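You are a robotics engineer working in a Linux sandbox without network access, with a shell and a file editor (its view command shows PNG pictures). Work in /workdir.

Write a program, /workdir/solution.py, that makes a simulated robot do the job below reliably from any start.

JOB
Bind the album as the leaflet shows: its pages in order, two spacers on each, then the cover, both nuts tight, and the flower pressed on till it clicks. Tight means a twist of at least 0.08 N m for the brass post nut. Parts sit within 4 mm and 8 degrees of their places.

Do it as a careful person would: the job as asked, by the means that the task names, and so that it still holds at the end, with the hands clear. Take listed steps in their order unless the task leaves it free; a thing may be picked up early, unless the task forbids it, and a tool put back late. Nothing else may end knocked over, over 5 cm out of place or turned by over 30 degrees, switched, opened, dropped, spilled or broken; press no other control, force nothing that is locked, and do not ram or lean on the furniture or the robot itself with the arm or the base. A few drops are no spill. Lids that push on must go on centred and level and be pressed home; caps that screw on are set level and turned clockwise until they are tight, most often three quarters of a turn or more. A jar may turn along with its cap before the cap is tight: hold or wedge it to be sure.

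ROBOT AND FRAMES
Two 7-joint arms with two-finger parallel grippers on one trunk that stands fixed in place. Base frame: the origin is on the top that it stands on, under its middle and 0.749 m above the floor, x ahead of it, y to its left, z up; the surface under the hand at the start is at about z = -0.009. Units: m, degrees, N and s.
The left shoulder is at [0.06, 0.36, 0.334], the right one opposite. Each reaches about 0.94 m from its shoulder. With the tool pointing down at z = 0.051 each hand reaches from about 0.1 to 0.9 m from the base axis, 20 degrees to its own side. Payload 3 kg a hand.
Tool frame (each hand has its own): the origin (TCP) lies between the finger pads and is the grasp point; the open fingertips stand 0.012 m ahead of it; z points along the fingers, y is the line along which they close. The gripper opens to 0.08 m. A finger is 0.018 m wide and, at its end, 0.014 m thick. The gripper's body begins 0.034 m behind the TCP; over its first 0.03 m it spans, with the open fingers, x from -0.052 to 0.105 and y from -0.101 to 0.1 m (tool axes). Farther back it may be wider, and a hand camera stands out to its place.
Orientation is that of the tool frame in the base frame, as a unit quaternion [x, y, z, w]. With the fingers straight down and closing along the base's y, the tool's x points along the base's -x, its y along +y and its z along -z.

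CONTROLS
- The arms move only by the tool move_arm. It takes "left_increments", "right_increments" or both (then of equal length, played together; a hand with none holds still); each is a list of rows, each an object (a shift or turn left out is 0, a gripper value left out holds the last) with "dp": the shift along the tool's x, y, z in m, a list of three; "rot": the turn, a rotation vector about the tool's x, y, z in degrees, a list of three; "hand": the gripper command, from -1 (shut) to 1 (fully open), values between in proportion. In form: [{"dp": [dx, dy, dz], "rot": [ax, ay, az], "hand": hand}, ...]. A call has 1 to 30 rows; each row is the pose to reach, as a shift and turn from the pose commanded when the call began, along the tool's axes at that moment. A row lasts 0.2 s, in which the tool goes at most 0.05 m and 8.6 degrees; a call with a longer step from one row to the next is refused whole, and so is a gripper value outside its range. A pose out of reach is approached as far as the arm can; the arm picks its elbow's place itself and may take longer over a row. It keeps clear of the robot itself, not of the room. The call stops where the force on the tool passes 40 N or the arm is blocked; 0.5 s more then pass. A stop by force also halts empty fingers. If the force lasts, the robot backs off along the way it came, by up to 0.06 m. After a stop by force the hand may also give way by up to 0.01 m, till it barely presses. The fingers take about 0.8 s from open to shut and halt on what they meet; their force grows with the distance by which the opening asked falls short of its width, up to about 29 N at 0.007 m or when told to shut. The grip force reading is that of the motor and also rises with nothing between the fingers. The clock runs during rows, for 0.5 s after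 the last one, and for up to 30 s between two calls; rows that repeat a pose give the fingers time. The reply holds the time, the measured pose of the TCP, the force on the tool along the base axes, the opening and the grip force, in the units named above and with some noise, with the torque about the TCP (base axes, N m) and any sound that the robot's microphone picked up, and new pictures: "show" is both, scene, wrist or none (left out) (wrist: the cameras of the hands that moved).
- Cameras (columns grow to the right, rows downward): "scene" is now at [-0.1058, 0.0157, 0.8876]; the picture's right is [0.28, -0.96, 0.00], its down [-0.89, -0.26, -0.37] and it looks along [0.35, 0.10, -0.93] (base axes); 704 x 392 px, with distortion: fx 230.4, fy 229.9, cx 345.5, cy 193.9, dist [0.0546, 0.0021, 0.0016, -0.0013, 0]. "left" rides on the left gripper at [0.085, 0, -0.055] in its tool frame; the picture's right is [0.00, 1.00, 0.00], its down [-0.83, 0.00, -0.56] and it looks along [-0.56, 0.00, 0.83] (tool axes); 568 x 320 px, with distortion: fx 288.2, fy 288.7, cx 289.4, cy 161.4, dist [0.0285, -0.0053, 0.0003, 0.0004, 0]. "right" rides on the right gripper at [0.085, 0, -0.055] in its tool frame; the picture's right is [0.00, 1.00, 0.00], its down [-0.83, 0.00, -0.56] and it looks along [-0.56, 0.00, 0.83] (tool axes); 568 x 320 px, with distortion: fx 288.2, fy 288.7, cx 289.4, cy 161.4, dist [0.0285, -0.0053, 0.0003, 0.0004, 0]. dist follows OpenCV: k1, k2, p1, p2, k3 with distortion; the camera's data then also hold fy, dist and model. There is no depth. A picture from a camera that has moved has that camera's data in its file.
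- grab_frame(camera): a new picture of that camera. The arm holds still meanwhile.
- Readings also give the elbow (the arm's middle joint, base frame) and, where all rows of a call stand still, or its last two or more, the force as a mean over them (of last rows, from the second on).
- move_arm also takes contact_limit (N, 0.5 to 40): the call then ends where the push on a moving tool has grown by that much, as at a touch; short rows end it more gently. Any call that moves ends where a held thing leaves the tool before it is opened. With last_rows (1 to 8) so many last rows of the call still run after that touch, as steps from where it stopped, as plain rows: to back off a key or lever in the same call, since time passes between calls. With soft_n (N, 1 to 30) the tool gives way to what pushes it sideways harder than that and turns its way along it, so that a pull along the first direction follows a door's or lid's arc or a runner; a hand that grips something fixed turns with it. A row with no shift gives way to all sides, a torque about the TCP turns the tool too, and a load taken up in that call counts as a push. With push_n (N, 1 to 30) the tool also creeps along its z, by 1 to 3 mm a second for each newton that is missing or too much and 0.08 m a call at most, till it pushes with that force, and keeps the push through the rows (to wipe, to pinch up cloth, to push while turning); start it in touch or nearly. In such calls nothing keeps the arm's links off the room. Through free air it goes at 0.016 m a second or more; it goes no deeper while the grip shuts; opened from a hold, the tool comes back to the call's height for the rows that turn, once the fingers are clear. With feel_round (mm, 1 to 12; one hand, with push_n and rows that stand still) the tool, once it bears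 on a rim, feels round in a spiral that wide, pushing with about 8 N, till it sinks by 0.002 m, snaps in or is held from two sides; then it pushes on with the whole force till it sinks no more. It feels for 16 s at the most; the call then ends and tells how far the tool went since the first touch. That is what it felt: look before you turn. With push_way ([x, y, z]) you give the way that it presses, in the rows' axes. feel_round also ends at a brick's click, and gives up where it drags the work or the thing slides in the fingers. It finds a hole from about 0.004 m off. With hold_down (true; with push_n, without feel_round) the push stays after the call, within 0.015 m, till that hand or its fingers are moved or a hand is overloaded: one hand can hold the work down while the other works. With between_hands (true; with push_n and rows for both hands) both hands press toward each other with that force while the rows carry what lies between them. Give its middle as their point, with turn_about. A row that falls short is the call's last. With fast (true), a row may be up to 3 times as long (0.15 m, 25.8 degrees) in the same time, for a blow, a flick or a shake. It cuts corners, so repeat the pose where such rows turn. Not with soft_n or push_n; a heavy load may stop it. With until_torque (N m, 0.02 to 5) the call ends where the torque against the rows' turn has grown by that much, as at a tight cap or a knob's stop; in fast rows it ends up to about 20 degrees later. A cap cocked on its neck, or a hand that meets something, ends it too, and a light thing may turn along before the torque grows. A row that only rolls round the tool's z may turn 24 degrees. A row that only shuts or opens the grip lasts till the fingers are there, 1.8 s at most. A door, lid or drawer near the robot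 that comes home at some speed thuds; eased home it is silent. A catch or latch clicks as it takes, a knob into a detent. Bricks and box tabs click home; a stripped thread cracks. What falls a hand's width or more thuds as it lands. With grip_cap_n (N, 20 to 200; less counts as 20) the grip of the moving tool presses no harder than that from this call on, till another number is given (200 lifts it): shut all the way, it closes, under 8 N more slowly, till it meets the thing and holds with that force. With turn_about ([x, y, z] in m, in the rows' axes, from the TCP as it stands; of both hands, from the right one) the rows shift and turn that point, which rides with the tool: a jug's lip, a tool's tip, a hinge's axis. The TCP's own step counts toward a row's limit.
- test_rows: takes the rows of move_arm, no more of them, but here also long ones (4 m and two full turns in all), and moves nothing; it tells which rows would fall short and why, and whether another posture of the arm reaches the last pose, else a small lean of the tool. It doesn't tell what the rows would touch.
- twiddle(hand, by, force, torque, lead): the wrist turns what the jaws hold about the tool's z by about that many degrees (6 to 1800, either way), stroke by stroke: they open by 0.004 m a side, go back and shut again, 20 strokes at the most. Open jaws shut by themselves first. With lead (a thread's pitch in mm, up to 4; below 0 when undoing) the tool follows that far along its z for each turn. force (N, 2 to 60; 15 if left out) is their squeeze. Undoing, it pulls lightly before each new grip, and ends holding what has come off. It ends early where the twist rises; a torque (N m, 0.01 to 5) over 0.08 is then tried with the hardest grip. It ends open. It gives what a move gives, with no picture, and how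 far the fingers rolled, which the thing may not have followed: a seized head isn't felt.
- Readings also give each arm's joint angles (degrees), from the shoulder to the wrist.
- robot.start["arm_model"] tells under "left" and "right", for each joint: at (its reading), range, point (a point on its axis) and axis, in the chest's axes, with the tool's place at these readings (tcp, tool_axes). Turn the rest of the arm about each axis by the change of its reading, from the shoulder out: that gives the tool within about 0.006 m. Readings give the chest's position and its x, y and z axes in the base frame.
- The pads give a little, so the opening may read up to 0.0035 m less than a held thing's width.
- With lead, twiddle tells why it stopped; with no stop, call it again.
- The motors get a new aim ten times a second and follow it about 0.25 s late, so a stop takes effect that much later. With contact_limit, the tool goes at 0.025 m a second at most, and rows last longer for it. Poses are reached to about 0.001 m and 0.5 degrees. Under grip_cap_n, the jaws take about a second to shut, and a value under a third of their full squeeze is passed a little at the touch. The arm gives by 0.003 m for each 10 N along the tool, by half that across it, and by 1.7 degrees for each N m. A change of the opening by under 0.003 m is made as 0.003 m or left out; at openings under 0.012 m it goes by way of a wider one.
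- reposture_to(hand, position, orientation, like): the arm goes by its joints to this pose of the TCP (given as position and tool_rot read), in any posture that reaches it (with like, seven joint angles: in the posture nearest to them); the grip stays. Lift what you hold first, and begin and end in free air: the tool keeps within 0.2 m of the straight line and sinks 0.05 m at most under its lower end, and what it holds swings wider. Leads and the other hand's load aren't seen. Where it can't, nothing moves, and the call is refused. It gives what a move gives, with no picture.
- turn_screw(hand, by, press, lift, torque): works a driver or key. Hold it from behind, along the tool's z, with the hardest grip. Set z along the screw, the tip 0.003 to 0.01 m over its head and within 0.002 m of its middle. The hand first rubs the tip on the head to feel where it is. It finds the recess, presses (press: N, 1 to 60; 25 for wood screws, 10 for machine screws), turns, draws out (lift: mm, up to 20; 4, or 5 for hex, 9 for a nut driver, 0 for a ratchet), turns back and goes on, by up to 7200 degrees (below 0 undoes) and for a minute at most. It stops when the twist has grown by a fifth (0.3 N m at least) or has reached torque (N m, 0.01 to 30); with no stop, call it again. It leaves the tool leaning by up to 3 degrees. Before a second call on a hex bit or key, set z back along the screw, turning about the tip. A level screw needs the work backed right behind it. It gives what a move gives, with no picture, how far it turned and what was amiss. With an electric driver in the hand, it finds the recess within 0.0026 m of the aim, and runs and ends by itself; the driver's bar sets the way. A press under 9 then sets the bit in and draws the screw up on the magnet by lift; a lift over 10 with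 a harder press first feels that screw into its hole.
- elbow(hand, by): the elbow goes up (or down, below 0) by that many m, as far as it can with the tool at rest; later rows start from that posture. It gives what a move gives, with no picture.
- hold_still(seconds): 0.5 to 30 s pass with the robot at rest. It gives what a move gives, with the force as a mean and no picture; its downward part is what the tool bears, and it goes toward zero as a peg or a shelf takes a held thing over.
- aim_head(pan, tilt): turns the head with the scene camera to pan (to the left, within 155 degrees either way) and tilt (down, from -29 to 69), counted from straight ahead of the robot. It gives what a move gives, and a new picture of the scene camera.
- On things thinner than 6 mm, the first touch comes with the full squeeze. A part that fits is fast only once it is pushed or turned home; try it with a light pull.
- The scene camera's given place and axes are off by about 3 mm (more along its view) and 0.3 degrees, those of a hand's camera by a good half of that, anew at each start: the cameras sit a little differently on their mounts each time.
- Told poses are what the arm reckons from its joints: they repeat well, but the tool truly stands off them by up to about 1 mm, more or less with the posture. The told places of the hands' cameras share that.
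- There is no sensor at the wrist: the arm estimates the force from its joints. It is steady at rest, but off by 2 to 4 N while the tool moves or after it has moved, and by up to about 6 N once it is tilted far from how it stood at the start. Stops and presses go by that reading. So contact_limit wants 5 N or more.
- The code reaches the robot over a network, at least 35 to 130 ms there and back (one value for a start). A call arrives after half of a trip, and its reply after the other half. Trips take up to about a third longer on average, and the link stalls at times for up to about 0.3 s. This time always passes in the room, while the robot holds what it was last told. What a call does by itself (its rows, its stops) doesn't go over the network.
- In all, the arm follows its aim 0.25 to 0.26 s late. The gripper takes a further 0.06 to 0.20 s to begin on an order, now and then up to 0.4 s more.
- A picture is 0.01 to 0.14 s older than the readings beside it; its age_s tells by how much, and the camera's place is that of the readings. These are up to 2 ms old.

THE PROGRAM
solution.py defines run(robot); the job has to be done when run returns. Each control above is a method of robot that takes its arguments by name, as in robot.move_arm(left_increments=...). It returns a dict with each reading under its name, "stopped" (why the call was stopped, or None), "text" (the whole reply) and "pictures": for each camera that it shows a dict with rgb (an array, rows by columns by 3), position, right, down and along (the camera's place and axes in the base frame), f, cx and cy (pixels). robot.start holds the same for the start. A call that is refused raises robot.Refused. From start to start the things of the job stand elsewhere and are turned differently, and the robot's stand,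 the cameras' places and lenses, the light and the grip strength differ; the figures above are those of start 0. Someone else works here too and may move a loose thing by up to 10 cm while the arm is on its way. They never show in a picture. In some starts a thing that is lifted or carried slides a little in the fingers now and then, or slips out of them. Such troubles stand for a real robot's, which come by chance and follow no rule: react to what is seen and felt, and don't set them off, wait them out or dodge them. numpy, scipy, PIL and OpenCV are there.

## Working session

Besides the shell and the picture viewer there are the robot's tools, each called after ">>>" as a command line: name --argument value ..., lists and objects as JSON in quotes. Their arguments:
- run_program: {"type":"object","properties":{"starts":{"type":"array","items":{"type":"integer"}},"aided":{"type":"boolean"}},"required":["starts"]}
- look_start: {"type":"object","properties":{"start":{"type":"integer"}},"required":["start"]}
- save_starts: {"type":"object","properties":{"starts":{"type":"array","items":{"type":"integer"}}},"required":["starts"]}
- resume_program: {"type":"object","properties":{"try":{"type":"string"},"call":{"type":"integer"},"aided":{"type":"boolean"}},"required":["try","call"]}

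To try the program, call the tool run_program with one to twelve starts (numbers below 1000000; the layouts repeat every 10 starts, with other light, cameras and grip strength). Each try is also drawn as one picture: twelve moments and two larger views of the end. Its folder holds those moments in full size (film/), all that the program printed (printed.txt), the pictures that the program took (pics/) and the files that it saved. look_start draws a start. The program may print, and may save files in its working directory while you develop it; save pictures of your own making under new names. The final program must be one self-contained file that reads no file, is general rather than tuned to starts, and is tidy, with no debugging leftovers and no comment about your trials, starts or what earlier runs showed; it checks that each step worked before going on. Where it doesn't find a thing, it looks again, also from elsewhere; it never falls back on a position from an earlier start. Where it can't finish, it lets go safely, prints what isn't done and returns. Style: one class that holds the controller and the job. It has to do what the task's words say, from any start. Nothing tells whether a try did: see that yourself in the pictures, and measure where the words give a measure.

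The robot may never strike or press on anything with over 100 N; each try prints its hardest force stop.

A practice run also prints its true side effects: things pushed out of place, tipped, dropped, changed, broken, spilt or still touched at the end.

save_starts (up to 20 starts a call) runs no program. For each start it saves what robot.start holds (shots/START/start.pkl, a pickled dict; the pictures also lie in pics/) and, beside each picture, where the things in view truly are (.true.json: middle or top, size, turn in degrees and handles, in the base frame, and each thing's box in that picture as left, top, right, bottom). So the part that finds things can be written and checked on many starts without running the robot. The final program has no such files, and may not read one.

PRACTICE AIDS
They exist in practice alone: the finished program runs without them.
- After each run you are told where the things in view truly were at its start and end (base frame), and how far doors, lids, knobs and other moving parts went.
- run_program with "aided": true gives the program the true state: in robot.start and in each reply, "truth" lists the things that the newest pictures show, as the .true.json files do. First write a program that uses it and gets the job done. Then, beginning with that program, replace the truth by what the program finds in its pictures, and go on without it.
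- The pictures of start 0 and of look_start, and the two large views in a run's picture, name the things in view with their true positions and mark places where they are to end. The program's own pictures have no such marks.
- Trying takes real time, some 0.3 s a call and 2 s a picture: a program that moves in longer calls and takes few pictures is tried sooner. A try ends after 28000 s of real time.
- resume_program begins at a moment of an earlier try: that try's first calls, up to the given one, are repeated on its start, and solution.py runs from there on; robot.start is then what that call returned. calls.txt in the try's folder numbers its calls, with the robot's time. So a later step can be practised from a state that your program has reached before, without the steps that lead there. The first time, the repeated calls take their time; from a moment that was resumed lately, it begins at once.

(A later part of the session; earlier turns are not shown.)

```bash
cd /workdir; cat src/c_vis.py
```

```text
# ---------------------------------------------------------------------------- outlines
# An outline has one row for each point: its place (3), the normal that points away from the
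# thing's colour (3), and how much lower the edge is seen where that side faces the camera.

def line_edge(start, end, normal, count, drop=0.0):
    return np.c_[np.linspace(start, end, count + 2)[1:-1], np.tile([*normal, drop], (count, 1))]


def box_edge(rectangle, z, drop=0.0, sense=1):
    x0, x1, y0, y1 = rectangle
    along, across = int((x1 - x0) / 0.004), int((y1 - y0) / 0.004)
    return np.vstack([line_edge((x0, y0, z), (x1, y0, z), (0, -sense, 0), along, drop),
                      line_edge((x0, y1, z), (x1, y1, z), (0, sense, 0), along, drop),
                      line_edge((x0, y0, z), (x0, y1, z), (-sense, 0, 0), across, drop),
                      line_edge((x1, y0, z), (x1, y1, z), (sense, 0, 0), across, drop)])


def round_edge(middle, radius, drop=0.0, sense=1, angles=range(0, 360, 12)):
    outward = rot_z(np.array(angles, float))[:, :, 0]
    return np.c_[middle + radius * outward, sense * outward, np.full(len(outward), drop)]


def outline_of(kind):
    long, wide, high = SIZE[kind]
    if part_of(kind) == 'flower':
        petals = [round_edge(rot_z(petal) @ (long / 2 - PETAL_RADIUS, 0, high), PETAL_RADIUS, high,
                             angles=range(petal - 60, petal + 61, 30)) for petal in range(0, 360, 60)]
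        heart = round_edge(up(high), HEART_RADIUS, sense=-1, angles=range(0, 360, 20))
        return np.vstack(petals if kind in UPTURNED else petals + [heart])
    if kind in ROUND:
        return round_edge(up(high), long / 2, high)
    edges = [box_edge((-long / 2, long / 2, -wide / 2, wide / 2), high, high)]
    if kind in SHEETS:
        edges += [round_edge(hole + up(high), HOLE_RADIUS, high, -1, range(0, 360, 30)) for hole in HOLES]
    if kind in PAGES:
        edges += [box_edge(PHOTO, high, sense=-1), box_edge(CAPTION, high, sense=-1)]
    return np.vstack(edges)


def outline_in(view, kind, pose):
    """The outline of a thing near this pose. That of a part on its edge depends on where it is seen from."""
    if kind not in EDGEWISE:
        return outline_of(kind)
    thick, wide, _ = SIZE[kind]
    ray = (view.position - on(pose, up(wide / 2))) @ axes_of(pose)
    radial = round_edge(up(0), 1)[:, :3] @ rot_y(90)
    axial = np.outer(-np.sign(ray[0] * radial @ ray), (1, 0, 0))
    normals = np.cross(ray, np.cross(radial + axial, ray))
    return np.c_[(radial + up(1)) * wide / 2 + axial * thick / 2, normals / length(normals)[:, None], 0 * radial[:, 0]]


def leaflet_outline():
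    wide, deep, high = LEAFLET
    side, foot, rise = np.array([wide / 2, 0, 0]), np.array([0, -deep / 2, 0]), np.array([0, LEAFLET_RUN, high])
    return np.vstack([line_edge(foot - side, foot + side, -rise / length(rise), 24),
                      line_edge(foot + rise - side, foot + rise + side, rise / length(rise), 24),
                      line_edge(foot - side, foot + rise - side, (-1, 0, 0), 18),
                      line_edge(foot + side, foot + rise + side, (1, 0, 0), 18)])


def fingertip_outline():
    """The far and the inner edge of each dark pad of the open gripper, in the tool frame."""
    return np.vstack([edge for side in (-1, 1) for edge in (
        line_edge((0.0085, 0.041 * side, 0.0095), (0.0085, 0.049 * side, 0.0095), (0.65, 0, 0.76), 6),
        line_edge((-0.0037, 0.04 * side, 0.0125), (-0.0057, 0.04 * side, 0.0095), (0, -side, 0), 6))])


def pin_outline(height, bearing):
    """A post or the stud from its tip down, for a camera that looks along the bearing."""
    sides = [rot_z(bearing + turn)[:, 0] for turn in (-90, 90)]
    return np.vstack([line_edge(PIN_RADIUS * side - up(CHAMFER), PIN_RADIUS * side - up(height), side, 10)
                      for side in sides]
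                     + [round_edge(-up(CHAMFER), PIN_RADIUS, angles=bearing + np.linspace(-70, 70, 14))])


# ---------------------------------------------------------------------------- pictures

CAMERA_PLACE = np.array([0.0852, 0, -0.0554])
CAMERA_AXES = np.array([(0, 1, 0), (-0.827, 0, -0.5622), (-0.5622, 0, 0.827)])
FINGER = np.array([(x, y, z) for x in (-0.011, 0.011)
                   for y, z in ((-0.001, 0.012), (0.015, 0.012), (-0.001, -0.01), (0.031, -0.026), (0.01, -0.034))])


def project(view, points):
    """The pixels of points; those far outside the field of view get (-1, -1)."""
    local = (np.asarray(points) - view.position).astype(np.float32) @ view.axes.T.astype(np.float32)
    depth = np.maximum(local[..., 2], 1e-3)
    x, y = local[..., 0] / depth, local[..., 1] / depth
    k1, k2, p1, p2, k3 = view.distortion
    r2 = np.minimum(x * x + y * y, 4)
    gain = 1 + r2 * (k1 + r2 * (k2 + r2 * k3))
    pixels = np.stack([view.f * (x * gain + 2 * p1 * x * y + p2 * (r2 + 2 * x * x)) + view.cx,
                       view.fy * (y * gain + p1 * (r2 + 2 * y * y) + 2 * p2 * x * y) + view.cy], -1)
    return np.where((r2 < 4)[..., None], pixels, -1).astype(np.float32)


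def sample(view, image, points):
    """The values of an image at a two-dimensional array of points; NaN where they aren't seen."""
    return cv2.remap(image, project(view, points), None, cv2.INTER_LINEAR, borderValue=(np.nan,) * 4)


def make_view(picture, gap=None, mount_error=(0, 0, 0)):
    """A picture as tones (log brightness, redness, yellowness), with its camera.

    For a hand's camera, gap is the opening of the fingers, which are blanked out."""
    rgb = cv2.GaussianBlur(np.asarray(picture['rgb'], np.float32), (0, 0), 0.6) + 6
    mean = rgb.mean(2, keepdims=True)
    view = SimpleNamespace(
        tones=np.dstack([np.log(mean), -np.diff(rgb) / mean - WOOD]),
        position=np.array(picture['position'], float),
        axes=np.array([picture['right'], picture['down'], picture['along']], float),
        f=picture['f'], fy=picture.get('fy', picture['f']), cx=picture['cx'], cy=picture['cy'],
        distortion=[float(k) for k in picture.get('dist', [0] * 5)])
    view.tool_axes = view.axes.T @ CAMERA_AXES
    view.tcp = view.position - view.tool_axes @ CAMERA_PLACE
    view.position = view.position + view.tool_axes @ mount_error
    for side in (-1, 1) if gap is not None else ():
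        corners = view.tcp + ((FINGER + (0, gap / 2, 0)) * (1, side, 1)) @ view.tool_axes.T
        cv2.fillConvexPoly(view.tones, cv2.convexHull(project(view, corners).round().astype(int)), (np.nan,) * 3)
    return view


def likeness(tones, kind):
    """An image that is higher on a thing of this kind than around it."""
    (light, red, yellow), kind = np.moveaxis(tones, -1, 0), part_of(kind)
    if kind in COLOURS:
        a, b = (float(c) for c in COLOURS[kind] / np.sum(np.square(COLOURS[kind])))
        return np.clip(a * red + b * yellow - np.abs(a * yellow - b * red), 0, 1)
    if kind == 'spacer':
        return 1.5 * np.minimum(red, 0.35) - light - 2 * np.maximum(yellow - 0.15, 0)
    if kind == 'nut':
        return 2 * yellow + 3 * np.maximum(light - 5.2, 0)
    if kind in ('flower', 'leaflet'):
        return light - 3 * np.hypot(red + 0.08, yellow + 0.16)
    if kind == 'finger':
        return -np.exp(light) / 250
    return 0.7 * tones  # for things that shine or lie in deep shade: every change counts


def contrasts(view, image, outline, poses, reach):
    """For each pose and each point of an outline, the image just inside less the image just outside."""
    turn = axes_of(poses).transpose(0, 2, 1)
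    points, normals = poses[:, None, :3] + outline[:, :3] @ turn, outline[:, 3:6] @ turn
    facing = np.sum(normals * (view.position - points), -1) > 0
    points = points - (facing * outline[:, 6])[..., None] * turn[:, None, 2]
    step = sample(view, image, points - reach * normals) - sample(view, image, points + reach * normals)
    return length(step) if image.ndim == 3 else step


def fit(views, kind, outline, pose, spread):
    """The pose near the given one at which the outline lies best on edges of that kind.

    Each view may have an outline of its own. Also gives the contrast that is found at each of their points."""
    images = [likeness(view.tones, kind) for view in views]
    outlines = np.broadcast_to(outline, (len(views), *np.shape(outline)[-2:]))
    pixel = np.mean([length(pose[:3] - view.position) / view.f for view in views])

    def steps(poses, reach):
        return np.hstack([contrasts(*one, poses, reach) for one in zip(views, images, outlines)])

    dice = np.random.default_rng(0)
    lever = np.radians(length(outlines[..., :2]).max()) / 2
    scatter = np.diag(np.square(np.pad(spread, (0, 6 - len(spread)))))
    for _ in range(14):
        poses = dice.multivariate_normal(pose, scatter, 250, check_valid='ignore')
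        doubt = np.max(np.sqrt(np.diag(scatter)) * (1, 1, 0.5, lever, lever, lever))
        edges = np.tanh(2 * steps(poses, np.clip(doubt, 1.2 * pixel, 8 * pixel)))
        usual = np.nansum(edges, 0) / np.maximum(np.isfinite(edges).sum(0), 1)
        score = np.where(np.isnan(edges), usual, edges).sum(1)
        best = poses[np.argsort(-score)[:25]]
        scatter = 0.7 * (best - pose).T @ (best - pose) / len(best) + 0.3 * scatter
        pose = best.mean(0)
    return pose, steps(pose[None], 2 * pixel)[0]


def support(steps, least):
    """The share of an outline's visible points that have an edge; nothing if most of it is hidden."""
    seen = steps[~np.isnan(steps)]
    return np.mean(seen > least) if len(seen) > 0.3 * len(steps) else 0.0


def top_view(view, z, cell):
    """The level plane at height z that a camera sees steeply enough: its points and their tones."""
    reach = 1.7 * (view.position[2] - z)
    steps = np.arange(-reach, reach, cell)
    points = np.stack(np.meshgrid(view.position[0] + steps, view.position[1] + steps, z), -1)[:, :, 0]
    tones = sample(view, view.tones, points)
    tones[length(points[..., :2] - view.position[:2]) > reach] = np.nan
    x, y, wide, high = cv2.boundingRect(np.isfinite(tones[..., 0]).astype(np.uint8))
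    return points[y:y + high + 1, x:x + wide + 1], tones[y:y + high + 1, x:x + wide + 1]


def peaks(image, apart, least, most):
    """Rows and columns of the highest local peaks of an image."""
    image = image.copy()
    for _ in range(most):
        _, value, _, (column, row) = cv2.minMaxLoc(image)
        if value < least:
            return
        yield row, column
        cv2.circle(image, (column, row), int(apart), least - 1, -1)


def sheet_stencil(kind, yaw, cell, half):
    """Weights that add up to 1 on a sheet's colour and to -1 where it can't be."""
    steps = np.arange(-half, half + 1) * cell
    x, y, _ = np.moveaxis(np.stack(np.meshgrid(steps, steps, 0), -1)[:, :, 0] @ rot_z(yaw), -1, 0)

    def within(x0, x1, y0, y1, rim=0.0):
        return (x > x0 - rim) & (x < x1 + rim) & (y > y0 - rim) & (y < y1 + rim)

    long, wide, _ = SIZE[kind]
    border = (-long / 2, long / 2, -wide / 2, wide / 2)
    coloured, plain = within(*border), [within(*border, 0.009) & ~within(*border)]
    if kind in PAGES:
        plain.append(within(*CAPTION) | within(*CHIP))
        coloured &= ~within(*PHOTO)
    elif kind == 'cover':
        plain.append(within(*LABEL))
    coloured &= ~plain[-1]
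    return (coloured / coloured.sum() - np.mean([part / part.sum() for part in plain], 0)).astype(np.float32)


def find_sheets(view, kinds, z):
    """Yields (kind, pose, score) for the sheets of these kinds that seem to lie at height z."""
    cell, half, room = 0.003, 31, 50
    points, tones = top_view(view, z + SIZE['cover'][2], cell)
    for kind in kinds:
        image = np.pad(np.nan_to_num(np.clip(2.5 * likeness(tones, kind) - 0.4, 0, 1), nan=0.2), room,
                       constant_values=0.2)
        for row, column in peaks(cv2.blur(image, (25, 25))[room:-room, room:-room], 25, 0.25, 3):
            patch = image[row:row + 2 * room + 1, column:column + 2 * room + 1]
            matches = {yaw: cv2.minMaxLoc(cv2.matchTemplate(patch, sheet_stencil(kind, yaw, cell, half), cv2.TM_CCORR))
                       for yaw in range(-180, 180, 6)}
            yaw = max(matches, key=lambda turn: matches[turn][1])
            _, match, _, corner = matches[yaw]
            if match < 0.35:
                continue
            rough = level(np.r_[points[row, column, :2] + (np.array(corner) + half - room) * cell, z], yaw)
            pose, score = judge(view, kind, rough)
            yield kind, pose, match * score


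def locate(views, kind, rough, doubt, height_doubt=0.0):
    """Fits the outline of a thing whose tilt is known."""
    turn = 5 if kind in EDGEWISE else {'spacer': 0, 'nut': 0, 'flower': 15}.get(part_of(kind), 2.5)
    return fit(views, kind, [outline_in(view, kind, rough) for view in views], rough, (doubt, doubt, height_doubt, turn))


def ring_tone(view, pose, radius):
    """The usual tone on a ring around a pose."""
    tones = sample(view, view.tones, on(pose, round_edge(up(0), radius)[None, :, :3]))[0]
    return np.nanmedian(tones, 0) if np.isfinite(tones).any() else tones[0]


def judge(view, kind, rough, doubt=0.002, any_face=False):
    """The pose of a thing near a rough one, and how much it looks like its kind there (0 to 1)."""
    pose, steps = locate([view], kind, rough, doubt)
    if part_of(kind) not in SMALL_PARTS or not support(steps, 0.1):
        return pose, support(steps, 0.1)
    _, wide, high = SIZE[kind]
    middle, radius = (raised(pose, high / 2), 0.2 * wide) if kind in EDGEWISE else (raised(pose, high), 0.33 * wide)
    light, red, yellow = face = ring_tone(view, middle, radius)
    coloured = {'spacer': -0.1 < red < 0.6 and -0.3 < yellow < 0.25 and light < 4.9,
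                'nut': -0.2 < red < 0.7 and yellow + max(light - 5.2, 0) > 0.15,
                'flower': -0.25 < red < 0.15 and -0.35 < yellow < 0.05}[part_of(kind)]
    spot = ring_tone(view, middle, 0.001) - face  # a hole, nothing, or the flower's heart
    marked = any_face or {'spacer': spot[0] < 0.5, 'nut': all(abs(spot) < (0.2, 0.15, 0.15)),
                          'flower': spot[2] > 0.12}.get(kind, True)
    return pose, (coloured and marked) * support(steps, max(0.12, 0.3 * np.nanmedian(steps)))


def find_small_parts(view, z, possible, any_face):
    """Yields (kind, pose, score) for the small parts that seem to lie at height z, where that is possible."""
    cell = 0.002
    points, tones = top_view(view, z + 0.005, cell)
    for kind in SMALL_PARTS:
        image = likeness(tones, kind)
        image = np.nan_to_num(image, nan=np.nanmedian(image))
        radius = SIZE[kind][0] / 2 / cell
        blurred = cv2.GaussianBlur(image, (0, 0), radius / 2.5)
        around = [np.roll(blurred, np.round(2 * radius * rot_z(turn)[:2, 0]).astype(int), (0, 1))
                  for turn in range(0, 360, 30)]
        for row, column in peaks(blurred - np.sort(around, 0)[-2], 2 * radius, 0.12, 40):
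            rough = level(np.r_[points[row, column, :2], z])
            if possible(rough[:3]):
                yield kind, *judge(view, kind, rough, any_face=any_face)


def merged(found):
    """One thing for each group of sightings at the same place, the surest first."""
    things = []
    for kind, pose, score in sorted((one for one in found if one[2] > 0.35), key=lambda one: -one[2]):
        same = [thing for thing in things if thing.kind == kind and length((thing.pose - pose)[:2]) < 0.8 * SIZE[kind][1]]
        if same:
            same[0].score += score
        else:
            things.append(SimpleNamespace(kind=kind, pose=pose, score=score))
    return sorted(things, key=lambda thing: -thing.score)


def nearest_views(views, kind, pose):
    """The four nearest views that show most of a thing, and steeply enough."""
    points = on(pose, outline_of(part_of(kind))[:, :3] * (1 if kind in SHEETS else 2))
    middle = points.mean(0)
    good = [view for view in views if np.isfinite(sample(view, view.tones, points[None])).mean() > 0.9
            and length((view.position - middle)[:2]) < 1.7 * (view.position - middle)[2]]
    return sorted(good, key=lambda view: length(view.position - middle))[:4]


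def agreement(views, kind, rough):
    """The pose of a thing by the nearest views that show it, and how well they all bear it out."""
    views = nearest_views(views, kind, rough)
    if not views:
        return rough, 0.0
    if kind in SHEETS:
        pose, steps = fit(views, kind, outline_of(kind), rough, (0.004, 0.004, 0.006, 2, 5, 5))
        return pose, support(steps, 0.1)
    pose, _ = locate(views, kind, rough, 0.001, 0.001 * (len(views) > 1))
    doubts = 0.15 * (len(views) == 1) + 0.3 * max(0.7 - sharpness(views, kind, pose), 0)
    return pose, np.mean([judge(view, kind, pose, 0.0007)[1] for view in views]) - doubts


def sharpness(views, kind, pose):
    """How exactly the outline of a thing lies on edges in the nearest views (up to 1)."""
    edges = [contrasts(view, likeness(view.tones, kind), outline_in(view, kind, pose), pose[None],
                       length(pose[:3] - view.position) / view.f) for view in nearest_views(views, kind, pose)]
    return np.nanmean(np.tanh(2 * np.array(edges or [0.0])))


def lie_of(views, part, rough, score):
    """The kind and the pose of a small part that may have tipped over; score is how upright it looks."""
    close, edgewise = nearest_views(views, part, rough), f'edgewise {part}'
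    flat = f'upturned {part}' if part != 'spacer' and score < 0.55 else part
    options = [(kind, locate(close, kind, turned(rough, turn), 0.002)[0])
               for kind, turns in ((flat, (0, 30)), (edgewise, range(0, 180, 30))) for turn in turns if close]
    return max(options, key=lambda one: sharpness(views, *one) - 0.12 * (one[0] == edgewise), default=(part, rough))


def find_pins(views, rough, tips, height):
    """The pose at which posts or the stud, with their tips at these points of it, are seen."""
    outlines = [np.vstack([pin_outline(height, heading(on(rough, tip) - view.position) - rough[3]) + np.pad(tip, (0, 4))
                           for tip in tips]) for view in views]
    pose, steps = fit(views, 'any', outlines, rough, (0.0015, 0.0015, 0.001, len(tips) - 1))
    if support(steps, 0.1) < 0.6:
        raise RuntimeError('the pin that it goes on is not in view')
    return pose


def find_leaflet(overview, views, board):
    """The pose of the leaflet, which stands somewhere behind the board."""
    outline, found = leaflet_outline(), []
    for place in itertools.product((-0.075, -0.025, 0.025, 0.075), (0.23, 0.27), [0]):
        rough, _ = fit([overview], 'leaflet', outline, shifted(board, place), (0.015, 0.02, 0, 3))
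        pose, steps = fit(views, 'leaflet', outline, rough, (0.006, 0.006, 0, 1))
        found.append((support(steps[~np.isnan(steps)], 0.1), pose))
    score, pose = max(found, key=lambda one: one[0])
    if score < 0.6:
        raise RuntimeError('the leaflet is not in view')
    return pose


def mount_error_of(pictures):
    """How far a hand's camera sits from its told place, in tool axes, by the open fingers in its pictures."""
    errors = []
    for view in map(make_view, pictures):
        outline = fingertip_outline()
        outline[:, :3], outline[:, 3:6] = outline[:, :3] @ view.tool_axes.T, outline[:, 3:6] @ view.tool_axes.T
        pose, _ = fit([view], 'finger', outline, level(view.tcp), (0.002, 0.002, 0.002))
        errors.append((view.tcp - pose[:3]) @ view.tool_axes)
    return np.median(errors, 0)
```

```bash
cd /workdir; cat src/d_arm.py src/e_hold.py; sed -n 1,300p src/f_job.py
```

```text
# ---------------------------------------------------------------------------- the arms
# The figures are those of the right arm; the left one is its mirror image.

HANDS = ('left', 'right')
OTHER = {'left': 'right', 'right': 'left'}
MIRROR = {'left': np.diag([1.0, -1.0, 1.0]), 'right': np.eye(3)}
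FOOT, SHOULDER = np.array([0.06, -0.36, 0]), np.array([0.06, -0.36, 0.334])
UPPER_ARM, FOREARM, WRIST = np.array([(0.0825, 0, 0.316), (-0.0825, 0, 0.384), (-0.088, 0, 0.207)])
JOINT_ENDS = np.array([(-164, 164), (-99, 99), (-164, 164), (30, 174), (-164, 164), (-33, 130), (-209, 119)])
FINGERTIP, FINGER_HALF_WIDTH, PALM, FULL_GAP = 0.012, 0.009, 0.034, 0.08

# Balls that cover the arm: link, middle in the link's frame, radius. Link 7 is the tool.
BALLS = np.array(
    [(0, 0, 0, .01, .072), (0, 0, 0, .055, .066), (0, 0, 0, .1, .06), (0, -.06, 0, .07, .06),
     (0, -.09, .03, .02, .065), (0, -.09, -.03, .02, .065), (0, 0, .065, -.005, .032), (0, 0, -.065, -.005, .032),
     (1, 0, 0, -.19, .057), (1, 0, 0, -.15, .057), (1, 0, -.015, -.115, .057), (1, 0, -.05, -.06, .052),
     (1, 0, -.075, 0, .056), (1, 0, -.025, 0, .057),
     (2, 0, .025, 0, .057), (2, 0, .075, 0, .056), (2, 0, .05, .06, .052), (2, 0, .012, .12, .057),
     (2, 0, 0, .17, .057),
     (3, 0, 0, .216, .057), (3, .015, .015, .256, .052), (3, .0825, .06, .316, .052), (3, .0825, .02, .316, .052),
     (4, 0, -.02, 0, .052), (4, 0, -.06, 0, .052), (4, -.0825, 0, .095, .056), (4, -.07, -.015, .06, .052),
     (5, 0, 0, -.22, .054), (5, 0, .05, -.18, .04), (5, 0, .075, -.13, .032), (5, 0, .085, -.085, .034),
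     (5, 0, .09, -.045, .037), (5, 0, .08, 0, .05), (5, 0, .035, 0, .05), (5, 0, -.005, 0, .05),
     (6, -.088, 0, -.035, .047), (6, -.088, 0, .01, .047), (7, 0, 0, -.16, .046), (7, 0, 0, -.13, .046),
     (7, .09, 0, -.064, .025), (7, .06, 0, -.09, .015), (7, -.028, 0, -.065, .026), (7, 0, -.065, -.125, .028)]
    + [(7, 0, y, z, r) for y in (-.077, -.04, 0, .04, .077) for z, r in ((-.058, .025), (-.088, .028))]
    + [(7, 0, side * y, z, r) for side in (-1, 1) for y, z, r in ((.021, 0, .013), (.03, -.025, .016))])
LINK, RADIUS = BALLS[:, 0].astype(int), BALLS[:, 4]
SWINGING = (LINK >= 3) & ((LINK < 7) | (BALLS[:, 3] < -PALM))  # all that sweeps the room, but for the fingers
FEET = [block(level(MIRROR[hand] @ FOOT - up(0.02)), (0.15, 0.15, 0.4), 0.075) for hand in HANDS]
PLATE_CORNERS = [MIRROR[hand] @ FOOT + rot_z(bearing) @ (radius, 0, 0)  # of the square plates under the feet
                 for hand in HANDS for bearing in (-45, 45) for radius in (0.11, 0.121)]
MAST = [block(level((0, 0, -0.01)), (0.108, 0.108, 0.065), 0.054),
        block(level((-0.045, 0, 0.05)), (0.17, 0.07, 0.07)),
        block(np.array([-0.025, 0, 0.12, 0, -7, 0]), (0.05, 0.05, 0.68)),
        block(level((-0.12, 0, 0.78)), (0.2, 0.2, 0.2))]


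def tool_axes(yaw, lean=0.0):
    """Fingers down with the camera looking along yaw; leaning turns the camera to look more steeply."""
    return rot_z(yaw) @ rot_y(180 + lean)


def turn_between(start, end):
    """The rotation vector from one orientation to another, about the first one's axes."""
    return Rotation.from_matrix(np.swapaxes(start, -1, -2) @ end).as_rotvec(degrees=True)


def link_frames(hand, joints):
    """Origins and axes of the foot, the six links and the tool, for each row of joint angles."""
    joints = np.atleast_2d(joints)
    axes = [rot_z(np.zeros(len(joints)))]
    for number in range(7):
        axes.append(axes[-1] @ (rot_y if number % 2 else rot_z)(joints[:, number]))
    shoulder = axes[0] @ SHOULDER
    elbow = shoulder + axes[3] @ UPPER_ARM
    wrist = elbow + axes[4] @ FOREARM
    origins = [axes[0] @ FOOT, shoulder, shoulder, shoulder, elbow, wrist, wrist, wrist + axes[6] @ WRIST]
    return np.stack(origins, 1) @ MIRROR[hand], MIRROR[hand] @ np.stack(axes, 1) @ MIRROR[hand]


def ball_middles(hand, joints):
    origins, axes = link_frames(hand, joints)
    return origins[:, LINK] + np.einsum('nkij,kj->nki', axes[:, LINK], BALLS[:, 1:4] @ MIRROR[hand])


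def least_gap(balls, some, other_balls, others):
    """For each posture, the least distance between two sets of balls."""
    first, second = balls[:, some], other_balls[:, others].transpose(0, 2, 1)
    squares = np.sum(first ** 2, 2, keepdims=True) + np.sum(second ** 2, 1, keepdims=True) - 2 * first @ second
    return (np.sqrt(np.abs(squares)) - RADIUS[some, None] - RADIUS[others]).min((1, 2))


def joint_room(joints):
    """How far the joint that is nearest to an end is from it."""
    return np.minimum(joints - JOINT_ENDS[:, 0], JOINT_ENDS[:, 1] - joints).min(-1)


def awkwardness(joints):
    """A cost for a swung elbow, a stretched arm and joints near their ends."""
    return (np.abs(joints[..., 2]) / 100 + (joints[..., 2] / 55) ** 4 + np.abs(joints[..., 4]) / 30
            + np.maximum(0, 65 - joints[..., 3]) / 20 + np.maximum(0, 7 - joint_room(joints)) / 2)


def postures(hand, position, axes):
    """Joint angles that reach a pose of the tool, the least awkward first."""
    position, axes = MIRROR[hand] @ position, MIRROR[hand] @ axes @ MIRROR[hand]
    plain = heading(position - SHOULDER) - heading(np.cross(axes[:, 1], up(1)))
    q7 = np.arange(JOINT_ENDS[6, 0] - 1, JOINT_ENDS[6, 1], 3.0) + plain % 3
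    frame6 = axes @ rot_z(-q7)
    reach = position - frame6 @ WRIST - SHOULDER
    upper, fore = length(UPPER_ARM), length(FOREARM)
    found = []
    with np.errstate(invalid='ignore'):
        q4 = np.degrees(np.arccos((length(reach) ** 2 - upper ** 2 - fore ** 2) / (2 * upper * fore))
                        + np.arctan2(UPPER_ARM[0], UPPER_ARM[2]) - np.arctan2(FOREARM[0], FOREARM[2]))
        reach4, reach6 = rot_y(-q4) @ UPPER_ARM + FOREARM, np.einsum('nji,nj->ni', frame6, reach)
        for wrist_side, shoulder_side in itertools.product((1, -1), repeat=2):
            q6 = np.degrees(wrist_side * np.arccos(reach4[:, 2] / np.hypot(reach6[:, 0], reach6[:, 2]))
                            - np.arctan2(reach6[:, 0], reach6[:, 2]))
            q5 = wrap(heading(reach4.T) - heading(np.einsum('nij,nj->in', rot_y(q6), reach6)))
            frame3 = frame6 @ rot_y(-q6) @ rot_z(-q5) @ rot_y(-q4)
            q1 = heading(shoulder_side * frame3[:, :, 2].T)
            q2 = shoulder_side * np.degrees(np.arccos(frame3[:, 2, 2]))
            q3 = heading(shoulder_side * (frame3[:, 2] * (-1, 1, 1)).T)
            found.append(np.stack([q1, q2, q3, q4, q5, wrap(q6), q7], 1))
    found = np.vstack(found)
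    found = found[joint_room(found) > 1.5]
    return found[np.argsort(awkwardness(found))]


def follow(hand, joints, position, axes):
    """Where these postures go when rows take the tool to a nearby pose: by the least joint motion."""
    for _ in range(3):
        origins, frames = link_frames(hand, joints)
        hinges = np.stack([frames[:, k + 1, :, 1] if k % 2 else MIRROR[hand][1, 1] * frames[:, k + 1, :, 2]
                           for k in range(7)], 1)
        jacobian = np.dstack([np.cross(hinges, origins[:, 7:] - origins[:, 1:]), hinges])
        error = np.c_[position - origins[:, 7], Rotation.from_matrix(axes @ frames[:, 7].transpose(0, 2, 1)).as_rotvec()]
        joints = joints + np.degrees(np.einsum('ni,nij->nj', error, np.linalg.pinv(jacobian)))
    return joints


def ring_posture(hand, inward, radius, height, lean=0.0):
    """The plain posture with the tool at this bearing and distance from the arm's own foot."""
    yaw = inward * MIRROR[hand][1, 1]
    return postures(hand, MIRROR[hand] @ FOOT + rot_z(yaw) @ (radius, 0, height), tool_axes(yaw, lean))[0]


def stepping_stones(hand, ends):
    """Postures that may serve on the way between these two: plain ones, and others close to either end."""
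    origins, axes = link_frames(hand, ends)
    bearings = heading((origins[:, 7] @ MIRROR[hand] - FOOT).T)
    rings = [ring_posture(hand, 0, radius, height) for radius in (0.35, 0.45) for height in (0.17, 0.34)]
    stones = [np.r_[q1, ring[1:6], q7] for q1 in (*np.linspace(*bearings, 3), -20, 20)
              for ring in rings for q7 in ends[:, 6]]
    for end, position, turn, bearing in zip(ends, origins[:, 7], axes[:, 7], bearings):
        for shift in (up(0.08), *(rot_z(np.arange(0, 360, 60)) @ (0.08, 0, 0.04))):
            near = follow(hand, end[None], position + shift, turn)[0]
            halfway = (near + np.r_[bearing, rings[2][1:6], near[6]]) / 2
            stones += [near, follow(hand, halfway[None], position + 1.5 * shift, link_frames(hand, halfway)[1][0, 7])[0]]
    return np.array([stone for stone in stones if joint_room(stone) > 3])


# ---------------------------------------------------------------------------- holding things

# For each kind: its width between the fingers, and the turn after which they fit on it again.
GRIPS = {'pink': (0.024, 90), 'yellow': (0.028, 36), 'green': (0.028, 60), 'blue': (0.027, 30),
         'orange': (0.023, 90), 'cover': (0.018, 180), 'spacer': (0.016, 15), 'nut': (0.022, 15),
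         'flower': (0.025, 60)}
GRIPS.update({kind: GRIPS[part_of(kind)] for kind in UPTURNED})
GRIPS.update({kind: (GRIPS[part_of(kind)][0] + 0.0015, 180) for kind in EDGEWISE})
TIP_ROOM = 0.0015  # under the fingertips while they hold a thing
SIDE_ROOM = 0.005  # between each open finger and the thing
# The corners of the gripper's body that come down when it leans.
HEELS = np.array([(x, y, -0.0465) for x in (-0.052, 0.1) for y in (-0.024, -0.012, 0, 0.012, 0.024)])


def make_hold(hand, kind, turn=0, lean=0):
    """A way to hold a thing; grip is its pose from the TCP of a tool that has this lean and no yaw."""
    corner = tool_axes(0, abs(lean)) @ (-FINGER_HALF_WIDTH, 0, FINGERTIP)  # the lowest one of a finger
    lowest = min(corner[2], *HEELS @ tool_axes(0, lean)[2])
    place = (min(corner[0], 0), 0, lowest - TIP_ROOM) - rot_z(turn) @ handle_of(kind)
    return SimpleNamespace(hand=hand, kind=kind, turn=turn, lean=lean, grip=level(place, turn))


def tool_for(hold, pose):
    """The tool's position and axes that put the held thing at this pose."""
    turn = axes_of(pose) @ axes_of(hold.grip).T
    return pose[:3] - turn @ hold.grip[:3], turn @ tool_axes(0, hold.lean)


def finger_points(gap):
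    """Points on both fingers, in the tool frame."""
    one = np.vstack([FINGER, FINGER * (0, 1, 1)]) + (0, gap / 2, 0)
    return np.vstack([one, one * (1, -1, 1)])


# ---------------------------------------------------------------------------- the job

HOVER = 0.115  # height of the TCP over the table before it goes down to a thing
PARKED = ring_posture('right', -60, 0.36, 0.38)
# From where a hand looks over the table (bearing, radius, height, lean), and how that changes with setbacks.
SURVEY = np.array([(inward, 0.35, 0.36, 8) for inward in (-45, 10, 60)]
                  + [(inward, 0.27, 0.36, 32) for inward in (55, 0, -60)])
SURVEY_SHIFT = np.array([-8, 0.02, 0, 0])
LEANS = (0, 15, -15, -25, 28, 38, 46, 52, 56)
TIPPING_LEANS = (-30, 52)  # taken with the first and laid down with the second, a part makes a quarter turn
# Room that an arm keeps from itself, from the other arm and from the furniture.
WIDE_BERTH, CLOSE_BERTH = np.array([0.055, 0.05, 0.025]), np.array([0.024, 0.04, 0.004])
# Where a hole is tried in turn until it takes its pin.
SEARCH = [rot_z(turn) @ (radius, 0, 0) for radius, step in ((0, 360), (0.0016, 60), (0.003, 36))
          for turn in range(0, 360, step)]
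# The turns against the board in which a part may be put on.
SEAT_TURNS = {**dict.fromkeys(SHEETS, (0,)), **dict.fromkeys(('spacer', 'nut'), (0, -25, 25, 180, 155, 205)),
              'flower': (-90, 90)}
TOUCH, PRESS = 7, 30  # N
GIVE = 0.0004  # by which a hand backs off after a touch
TIGHT, THREAD_PITCH = 0.14, 0.9  # N m, mm
SURE = 0.88  # the score from which a sighted thing is taken for real
TRIES = 8


class AlbumBinder:
    """Drives the robot and binds the album. A step that goes wrong raises RuntimeError and is tried again."""

    def __init__(self, robot):
        self.robot = robot
        self.reading = robot.start
        self.mount_errors = {}
        self.table = 0.0
        self.touches = []  # heights at which the fingers have felt the table
        self.board = None  # its pose, at the height of the table
        self.pile = BOARD_FACE  # height of the album so far, up to the top of the last sheet's handle
        self.room = list(MAST)
        self.steps = list(binding_steps())
        self.done = 0
        self.things = []  # the loose parts
        self.first_look = None  # its views, and where the small parts lay in them
        self.hold = None
        self.clicked = False
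        self.setbacks = 0  # in the present step
        self.in_doubt = False  # whether a part may be elsewhere than listed
        self.brought = False  # whether the present step's part has been on its way to the album
        self.misses = []  # poses at which a closer look found nothing
        self.dice = np.random.default_rng(0)

    # ------------------------------------------------------------------------ readings and plain moves

    def joints(self, hand):
        return np.array(self.reading[f'{hand}_joint angles'], float)

    def tool(self, hand):
        return (np.array(self.reading[f'{hand}_position'], float),
                Rotation.from_quat(self.reading[f'{hand}_tool_rot']).as_matrix())

    def gap(self, hand):
        return self.reading[f'{hand}_finger_gap']

    def picture(self, camera):
        return self.robot.grab_frame(camera=camera)['pictures'][camera]

    def look(self, hand):
        return make_view(self.picture(hand), self.gap(hand), self.mount_errors[hand])

    def look_twice(self, hand):
        """A view from a step to the roomier side, and one from where the hand is."""
        position, axes = self.tool(hand)
        sides = position + np.outer((-0.05, 0.05), axes[:, 1])
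        joints = follow(hand, np.tile(self.joints(hand), (2, 1)), sides, axes)
        room = np.c_[self.spare_room(hand, joints, self.room) - CLOSE_BERTH, joint_room(joints) / 200].min(1)
        self.glide(hand, sides[room.argmax()], axes)
        aside = self.look(hand)
        self.glide(hand, position, axes)
        return [aside, self.look(hand)]

    def command(self, control, **arguments):
        """Calls a control of the robot and tells why it stopped early, if it did."""
        self.reading = getattr(self.robot, control)(**arguments)
        stopped = self.reading['stopped']
        self.clicked |= any(sound in str(self.reading.get('heard')) for sound in ('snap', 'click'))
        if self.hold and ('left the' in (stopped or '') or self.gap(self.hold.hand) < 0.005):
            kind, self.hold = self.hold.kind, None
            raise RuntimeError(f'the {kind} slipped out of the fingers')
        return stopped

    def glide(self, hand, position, axes=None, step=0.025, **options):
        """Moves the tool in a straight line, in rows of about this length."""
        start, start_axes = self.tool(hand)
        shift = (position - start) @ start_axes
        turn = np.zeros(3) if axes is None else turn_between(start_axes, axes)
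        count = int(np.clip(np.ceil(max(length(shift) / step, length(turn) / 6)), 1, 30))
        rows = [{'dp': (share * shift).tolist(), 'rot': (share * turn).tolist()}
                for share in np.arange(1, count + 1) / count]
        return self.command('move_arm', **{f'{hand}_increments': rows}, **options)

    def carry(self, pose, **options):
        return self.glide(self.hold.hand, *tool_for(self.hold, pose), **options)

    def reach(self, hold, pose, **options):
        """Glides to where the hold takes a thing at this pose. Next to its own foot an arm stays a little short."""
        position, axes = tool_for(hold, pose)
        for _ in range(6):
            stopped = self.glide(hold.hand, position, axes, **options)
            if stopped or 'out of reach' not in self.reading['text']:
                return stopped
            back = self.tool(hold.hand)[0] - axes[:, 2] * (0.0025, 0.0025, 0)
            self.glide(hold.hand, back)
            position[:2] = back[:2]
        raise RuntimeError(f'the arm does not get to the {hold.kind}')

    def set_gap(self, hand, gap):
        self.command('move_arm', **{f'{hand}_increments': [{'hand': float(2 * gap / FULL_GAP - 1)}]})

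    def open_for(self, hand, kind):
        self.set_gap(hand, GRIPS[kind][0] + 2 * SIDE_ROOM)

    def hover_over(self, position, axes):
        """Where the tool waits above a place: straight up at first, then back along the fingers."""
        rise = self.table + HOVER - position[2]
        return position + up(min(rise, 0.03)) + axes[:, 2] / axes[2, 2] * max(rise - 0.03, 0)

    def rise(self, hand):
        position, axes = self.tool(hand)
        hover = self.hover_over(position, axes)
        if length((hover - position)[:2]) > 0.005:
            self.glide(hand, position + up(0.03), step=0.01)
        if hover[2] > position[2] + 0.005:
            self.glide(hand, hover, step=0.02)

    def let_go(self):
        hold, self.hold = self.hold, None
        self.open_for(hold.hand, hold.kind)
        self.rise(hold.hand)

    # ------------------------------------------------------------------------ ways for the arms

    def solids(self):
        """The furniture, the table and the album as far as it is bound."""
        if self.board is None:
            return self.room
        return self.room + [block(raised(self.board, -0.1), (3, 3, 0.096))] + self.album(self.pile)

    def album(self, height):
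        parts = JIG_RAILS + [(up(0), (*SIZE['board'][:2], height))] + [(hole, (0.006, 0.006, POST_TOP)) for hole in HOLES]
        return [block(shifted(self.board, place), size) for place, size in parts]

    def spare_room(self, hand, joints, solids, other_joints=PARKED):
        """For each posture, the distance of the arm from itself, from the other arm and from the solids."""
        balls, others = ball_middles(hand, joints), ball_middles(OTHER[hand], other_joints)
        return np.c_[least_gap(balls, SWINGING & (LINK >= 5), balls, LINK <= 2),
                     least_gap(balls, SWINGING, others, LINK >= 0),
                     (distance_to(solids, balls[:, SWINGING]) - RADIUS[SWINGING]).min(1)]

    def room_on_the_way(self, hand, joints):
        """The same beyond the wide berth, and that of the fingers with what they hold."""
        points = finger_points(self.gap(hand))
        if self.hold and self.hold.hand == hand:
            points = np.vstack([points, on(self.hold.grip, underside(self.hold.kind)) @ tool_axes(0, self.hold.lean)])
        origins, axes = link_frames(hand, joints)
        points = origins[:, 7:] + points @ axes[:, 7].transpose(0, 2, 1)
        free = np.minimum(distance_to(self.solids() + FEET, points), points[..., 2] - self.table - 0.03)
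        spare = self.spare_room(hand, joints, self.solids(), self.joints(OTHER[hand]))
        return np.c_[spare - WIDE_BERTH, free.min(1) - 0.02]

    def route(self, hand, goal):
        """The postures through which an arm gets to the goal, by straight moves of its joints."""
        ends = np.array([self.joints(hand), goal])
        least = np.minimum(0, self.room_on_the_way(hand, ends).min(0)) - 0.004
        nodes = np.vstack([ends, stepping_stones(hand, ends)])
        nodes = nodes[(self.room_on_the_way(hand, nodes) > least).all(1)]
        effort = 40 + length((nodes[:, None] - nodes) * (1, 1, 1, 1, 0.5, 0.5, 0.3))
        effort *= 1 + self.setbacks * self.dice.random(effort.shape)

        def is_free(first, last):
            joints = np.linspace(first, last, 3 + int(np.abs(last - first).max() / 3))
            way = link_frames(hand, joints)[0][:, 7]
            return (length(way - np.linspace(way[0], way[-1], len(way))).max() < 0.17
                    and way[:, 2].min() > min(way[0, 2], way[-1, 2]) - 0.04
                    and (self.room_on_the_way(hand, joints) > least).all())

        queue, reached = [(0, 0, [0])], set()
        while queue:
            _, cost, path = heapq.heappop(queue)
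            if path[-1] in reached or len(path) > 1 and not is_free(*nodes[path[-2:]]):
                continue
            if path[-1] == 1:
                return nodes[path[1:]]
            reached.add(path[-1])
            for node in set(range(len(nodes))) - reached:
                further = cost + effort[path[-1], node]
                heapq.heappush(queue, (further + (node != 1) * effort[node, 1], further, path + [node]))
        raise RuntimeError(f'the {hand} arm has no free way')

    def swing(self, hand, joints, short=False):
        """Moves an arm to a posture by its joints. A refused swing is made in short parts, and those by rows."""
        position, axes = (part[0, 7] for part in link_frames(hand, joints))
        try:
            stopped = self.command('reposture_to', hand=hand, position=position.tolist(), like=joints.tolist(),
                                   orientation=Rotation.from_matrix(axes).as_quat().tolist())
        except self.robot.Refused:
            stopped = (self.glide(hand, position, axes) if short else
                       any(self.swing(hand, part, True) for part in np.linspace(self.joints(hand), joints, 9)[1:]))
        return stopped or length(self.tool(hand)[0] - position) > 0.02

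    def travel(self, hand, goal):
        """Takes an arm to a posture through free air."""
        if np.abs(goal - self.joints(hand)).max() > 3 and any(self.swing(hand, one) for one in self.route(hand, goal)):
            raise RuntimeError(f'the {hand} arm was stopped on its way')

    def park(self, hand):
        self.travel(hand, PARKED)

    def go_to(self, way):
        self.park(OTHER[way.hold.hand])
        self.travel(way.hold.hand, way.joints)

    def way_to(self, hold, pose, neighbours=None):
        """The posture from which the hand gets down to a thing at this pose, with its cost; None if there is none.

        Without neighbours to keep the fingers clear of, the pose is one on the album."""
        position, axes = tool_for(hold, pose)
        free, solids = 0.02, self.room
        if neighbours is not None:
            corners = position + np.vstack([HEELS, finger_points(GRIPS[hold.kind][0] + 2 * SIDE_ROOM)]) @ axes.T
            free, solids = min(free, distance_to(neighbours, corners).min()), self.solids()
        if free < 0.002:
            return None
        hover = self.hover_over(position, axes)
        above = postures(hold.hand, hover, axes)[:60]
        above = above[(self.spare_room(hold.hand, above, solids) > WIDE_BERTH).all(1)] if len(above) else above
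        below, cost = above, awkwardness(above) + 100 * (0.02 - free)
        stages = [(point, axes) for point in (*np.linspace(hover, position + up(0.03), 3)[1:], position - up(TIP_ROOM))]
        if hold.kind == 'nut' and neighbours is None:
            stages += [(position, axes @ rot_z(turn)) for turn in (25, 50, 75)]
        for stage in stages:
            if not len(above):
                return None
            below = follow(hold.hand, below, *stage)
            spare = (self.spare_room(hold.hand, below, solids) - CLOSE_BERTH).min(1)
            good = (spare > 0) & (joint_room(below) > 1.5)
            above, below, cost = above[good], below[good], (cost + 30 * np.maximum(0.02 - spare, 0))[good]
        if not len(above):
            return None
        return SimpleNamespace(hold=hold, pose=pose, joints=above[cost.argmin()], cost=cost.min())

    def neighbours(self, kind, pose):
        """The solids around a thing that lies at this pose, but for those that it lies on."""
        parts = [(thing.kind, thing.pose) for thing in self.things if 0 < length((thing.pose - pose)[:2]) < 0.2]
        parts += [(bound, shifted(self.board, place)) for _, bound, place in self.steps[:self.done][-4:]]
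        solids = self.album(self.pile - HANDLE_HEIGHT) + [solid for part in parts for solid in blocks_of(*part)]
        return self.room + [solid for solid in solids if distance_to([solid], on(pose, handle_of(kind))) > 0.004]

    def ways_to_take(self, kind, pose, holds):
        neighbours = self.neighbours(kind, pose)
        turns = range(0, 360, GRIPS[kind][1]) if kind in ROUND else (0,)
        return [way for hold in holds for turn in turns if (way := self.way_to(hold, turned(pose, turn), neighbours))]

    # ------------------------------------------------------------------------ finding things

    def unfold(self):
        """Takes both hands from where they start up to their parking places."""
        for hand in HANDS:
            x, y, z = self.tool(hand)[0]
            self.glide(hand, np.array([x, y, max(z, 0.33)]), step=0.04)
            self.glide(hand, np.array([min(x, 0.44), y, 0.36]), step=0.04)
        for hand in sorted(HANDS, key=lambda side: abs(self.joints(side)[0])):
            self.travel(hand, np.r_[0, PARKED[1:]])
            self.park(hand)

    def survey(self):
        """Looks over the table with both hands and lists the loose parts."""
        views = []
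        for hand in HANDS:
            self.rise(hand)
            self.park(hand)
        for hand in HANDS:
            self.set_gap(hand, FULL_GAP)
            pictures = []
            for stop in SURVEY + self.setbacks // 2 * SURVEY_SHIFT:
                self.travel(hand, ring_posture(hand, *stop))
                pictures.append(self.picture(hand))
            self.park(hand)
            self.mount_errors[hand] = mount_error_of(pictures)
            views += [make_view(picture, FULL_GAP, self.mount_errors[hand]) for picture in pictures]
        if self.board is None:
            self.find_workplace(views)
        self.things, self.in_doubt = [], False
        self.list_sheets(views)
        self.list_small_parts(views)
        places = [thing.pose for thing in self.things if thing.kind in SMALL_PARTS and thing.score > SURE]
        self.first_look = self.first_look or SimpleNamespace(views=views, places=places)

    def missing(self, kind):
        """How many more loose parts of a kind are needed than are listed."""
        return (sum(step[1] == part_of(kind) for step in self.steps[self.done:])
                - sum(part_of(thing.kind) == part_of(kind) for thing in self.things))
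```

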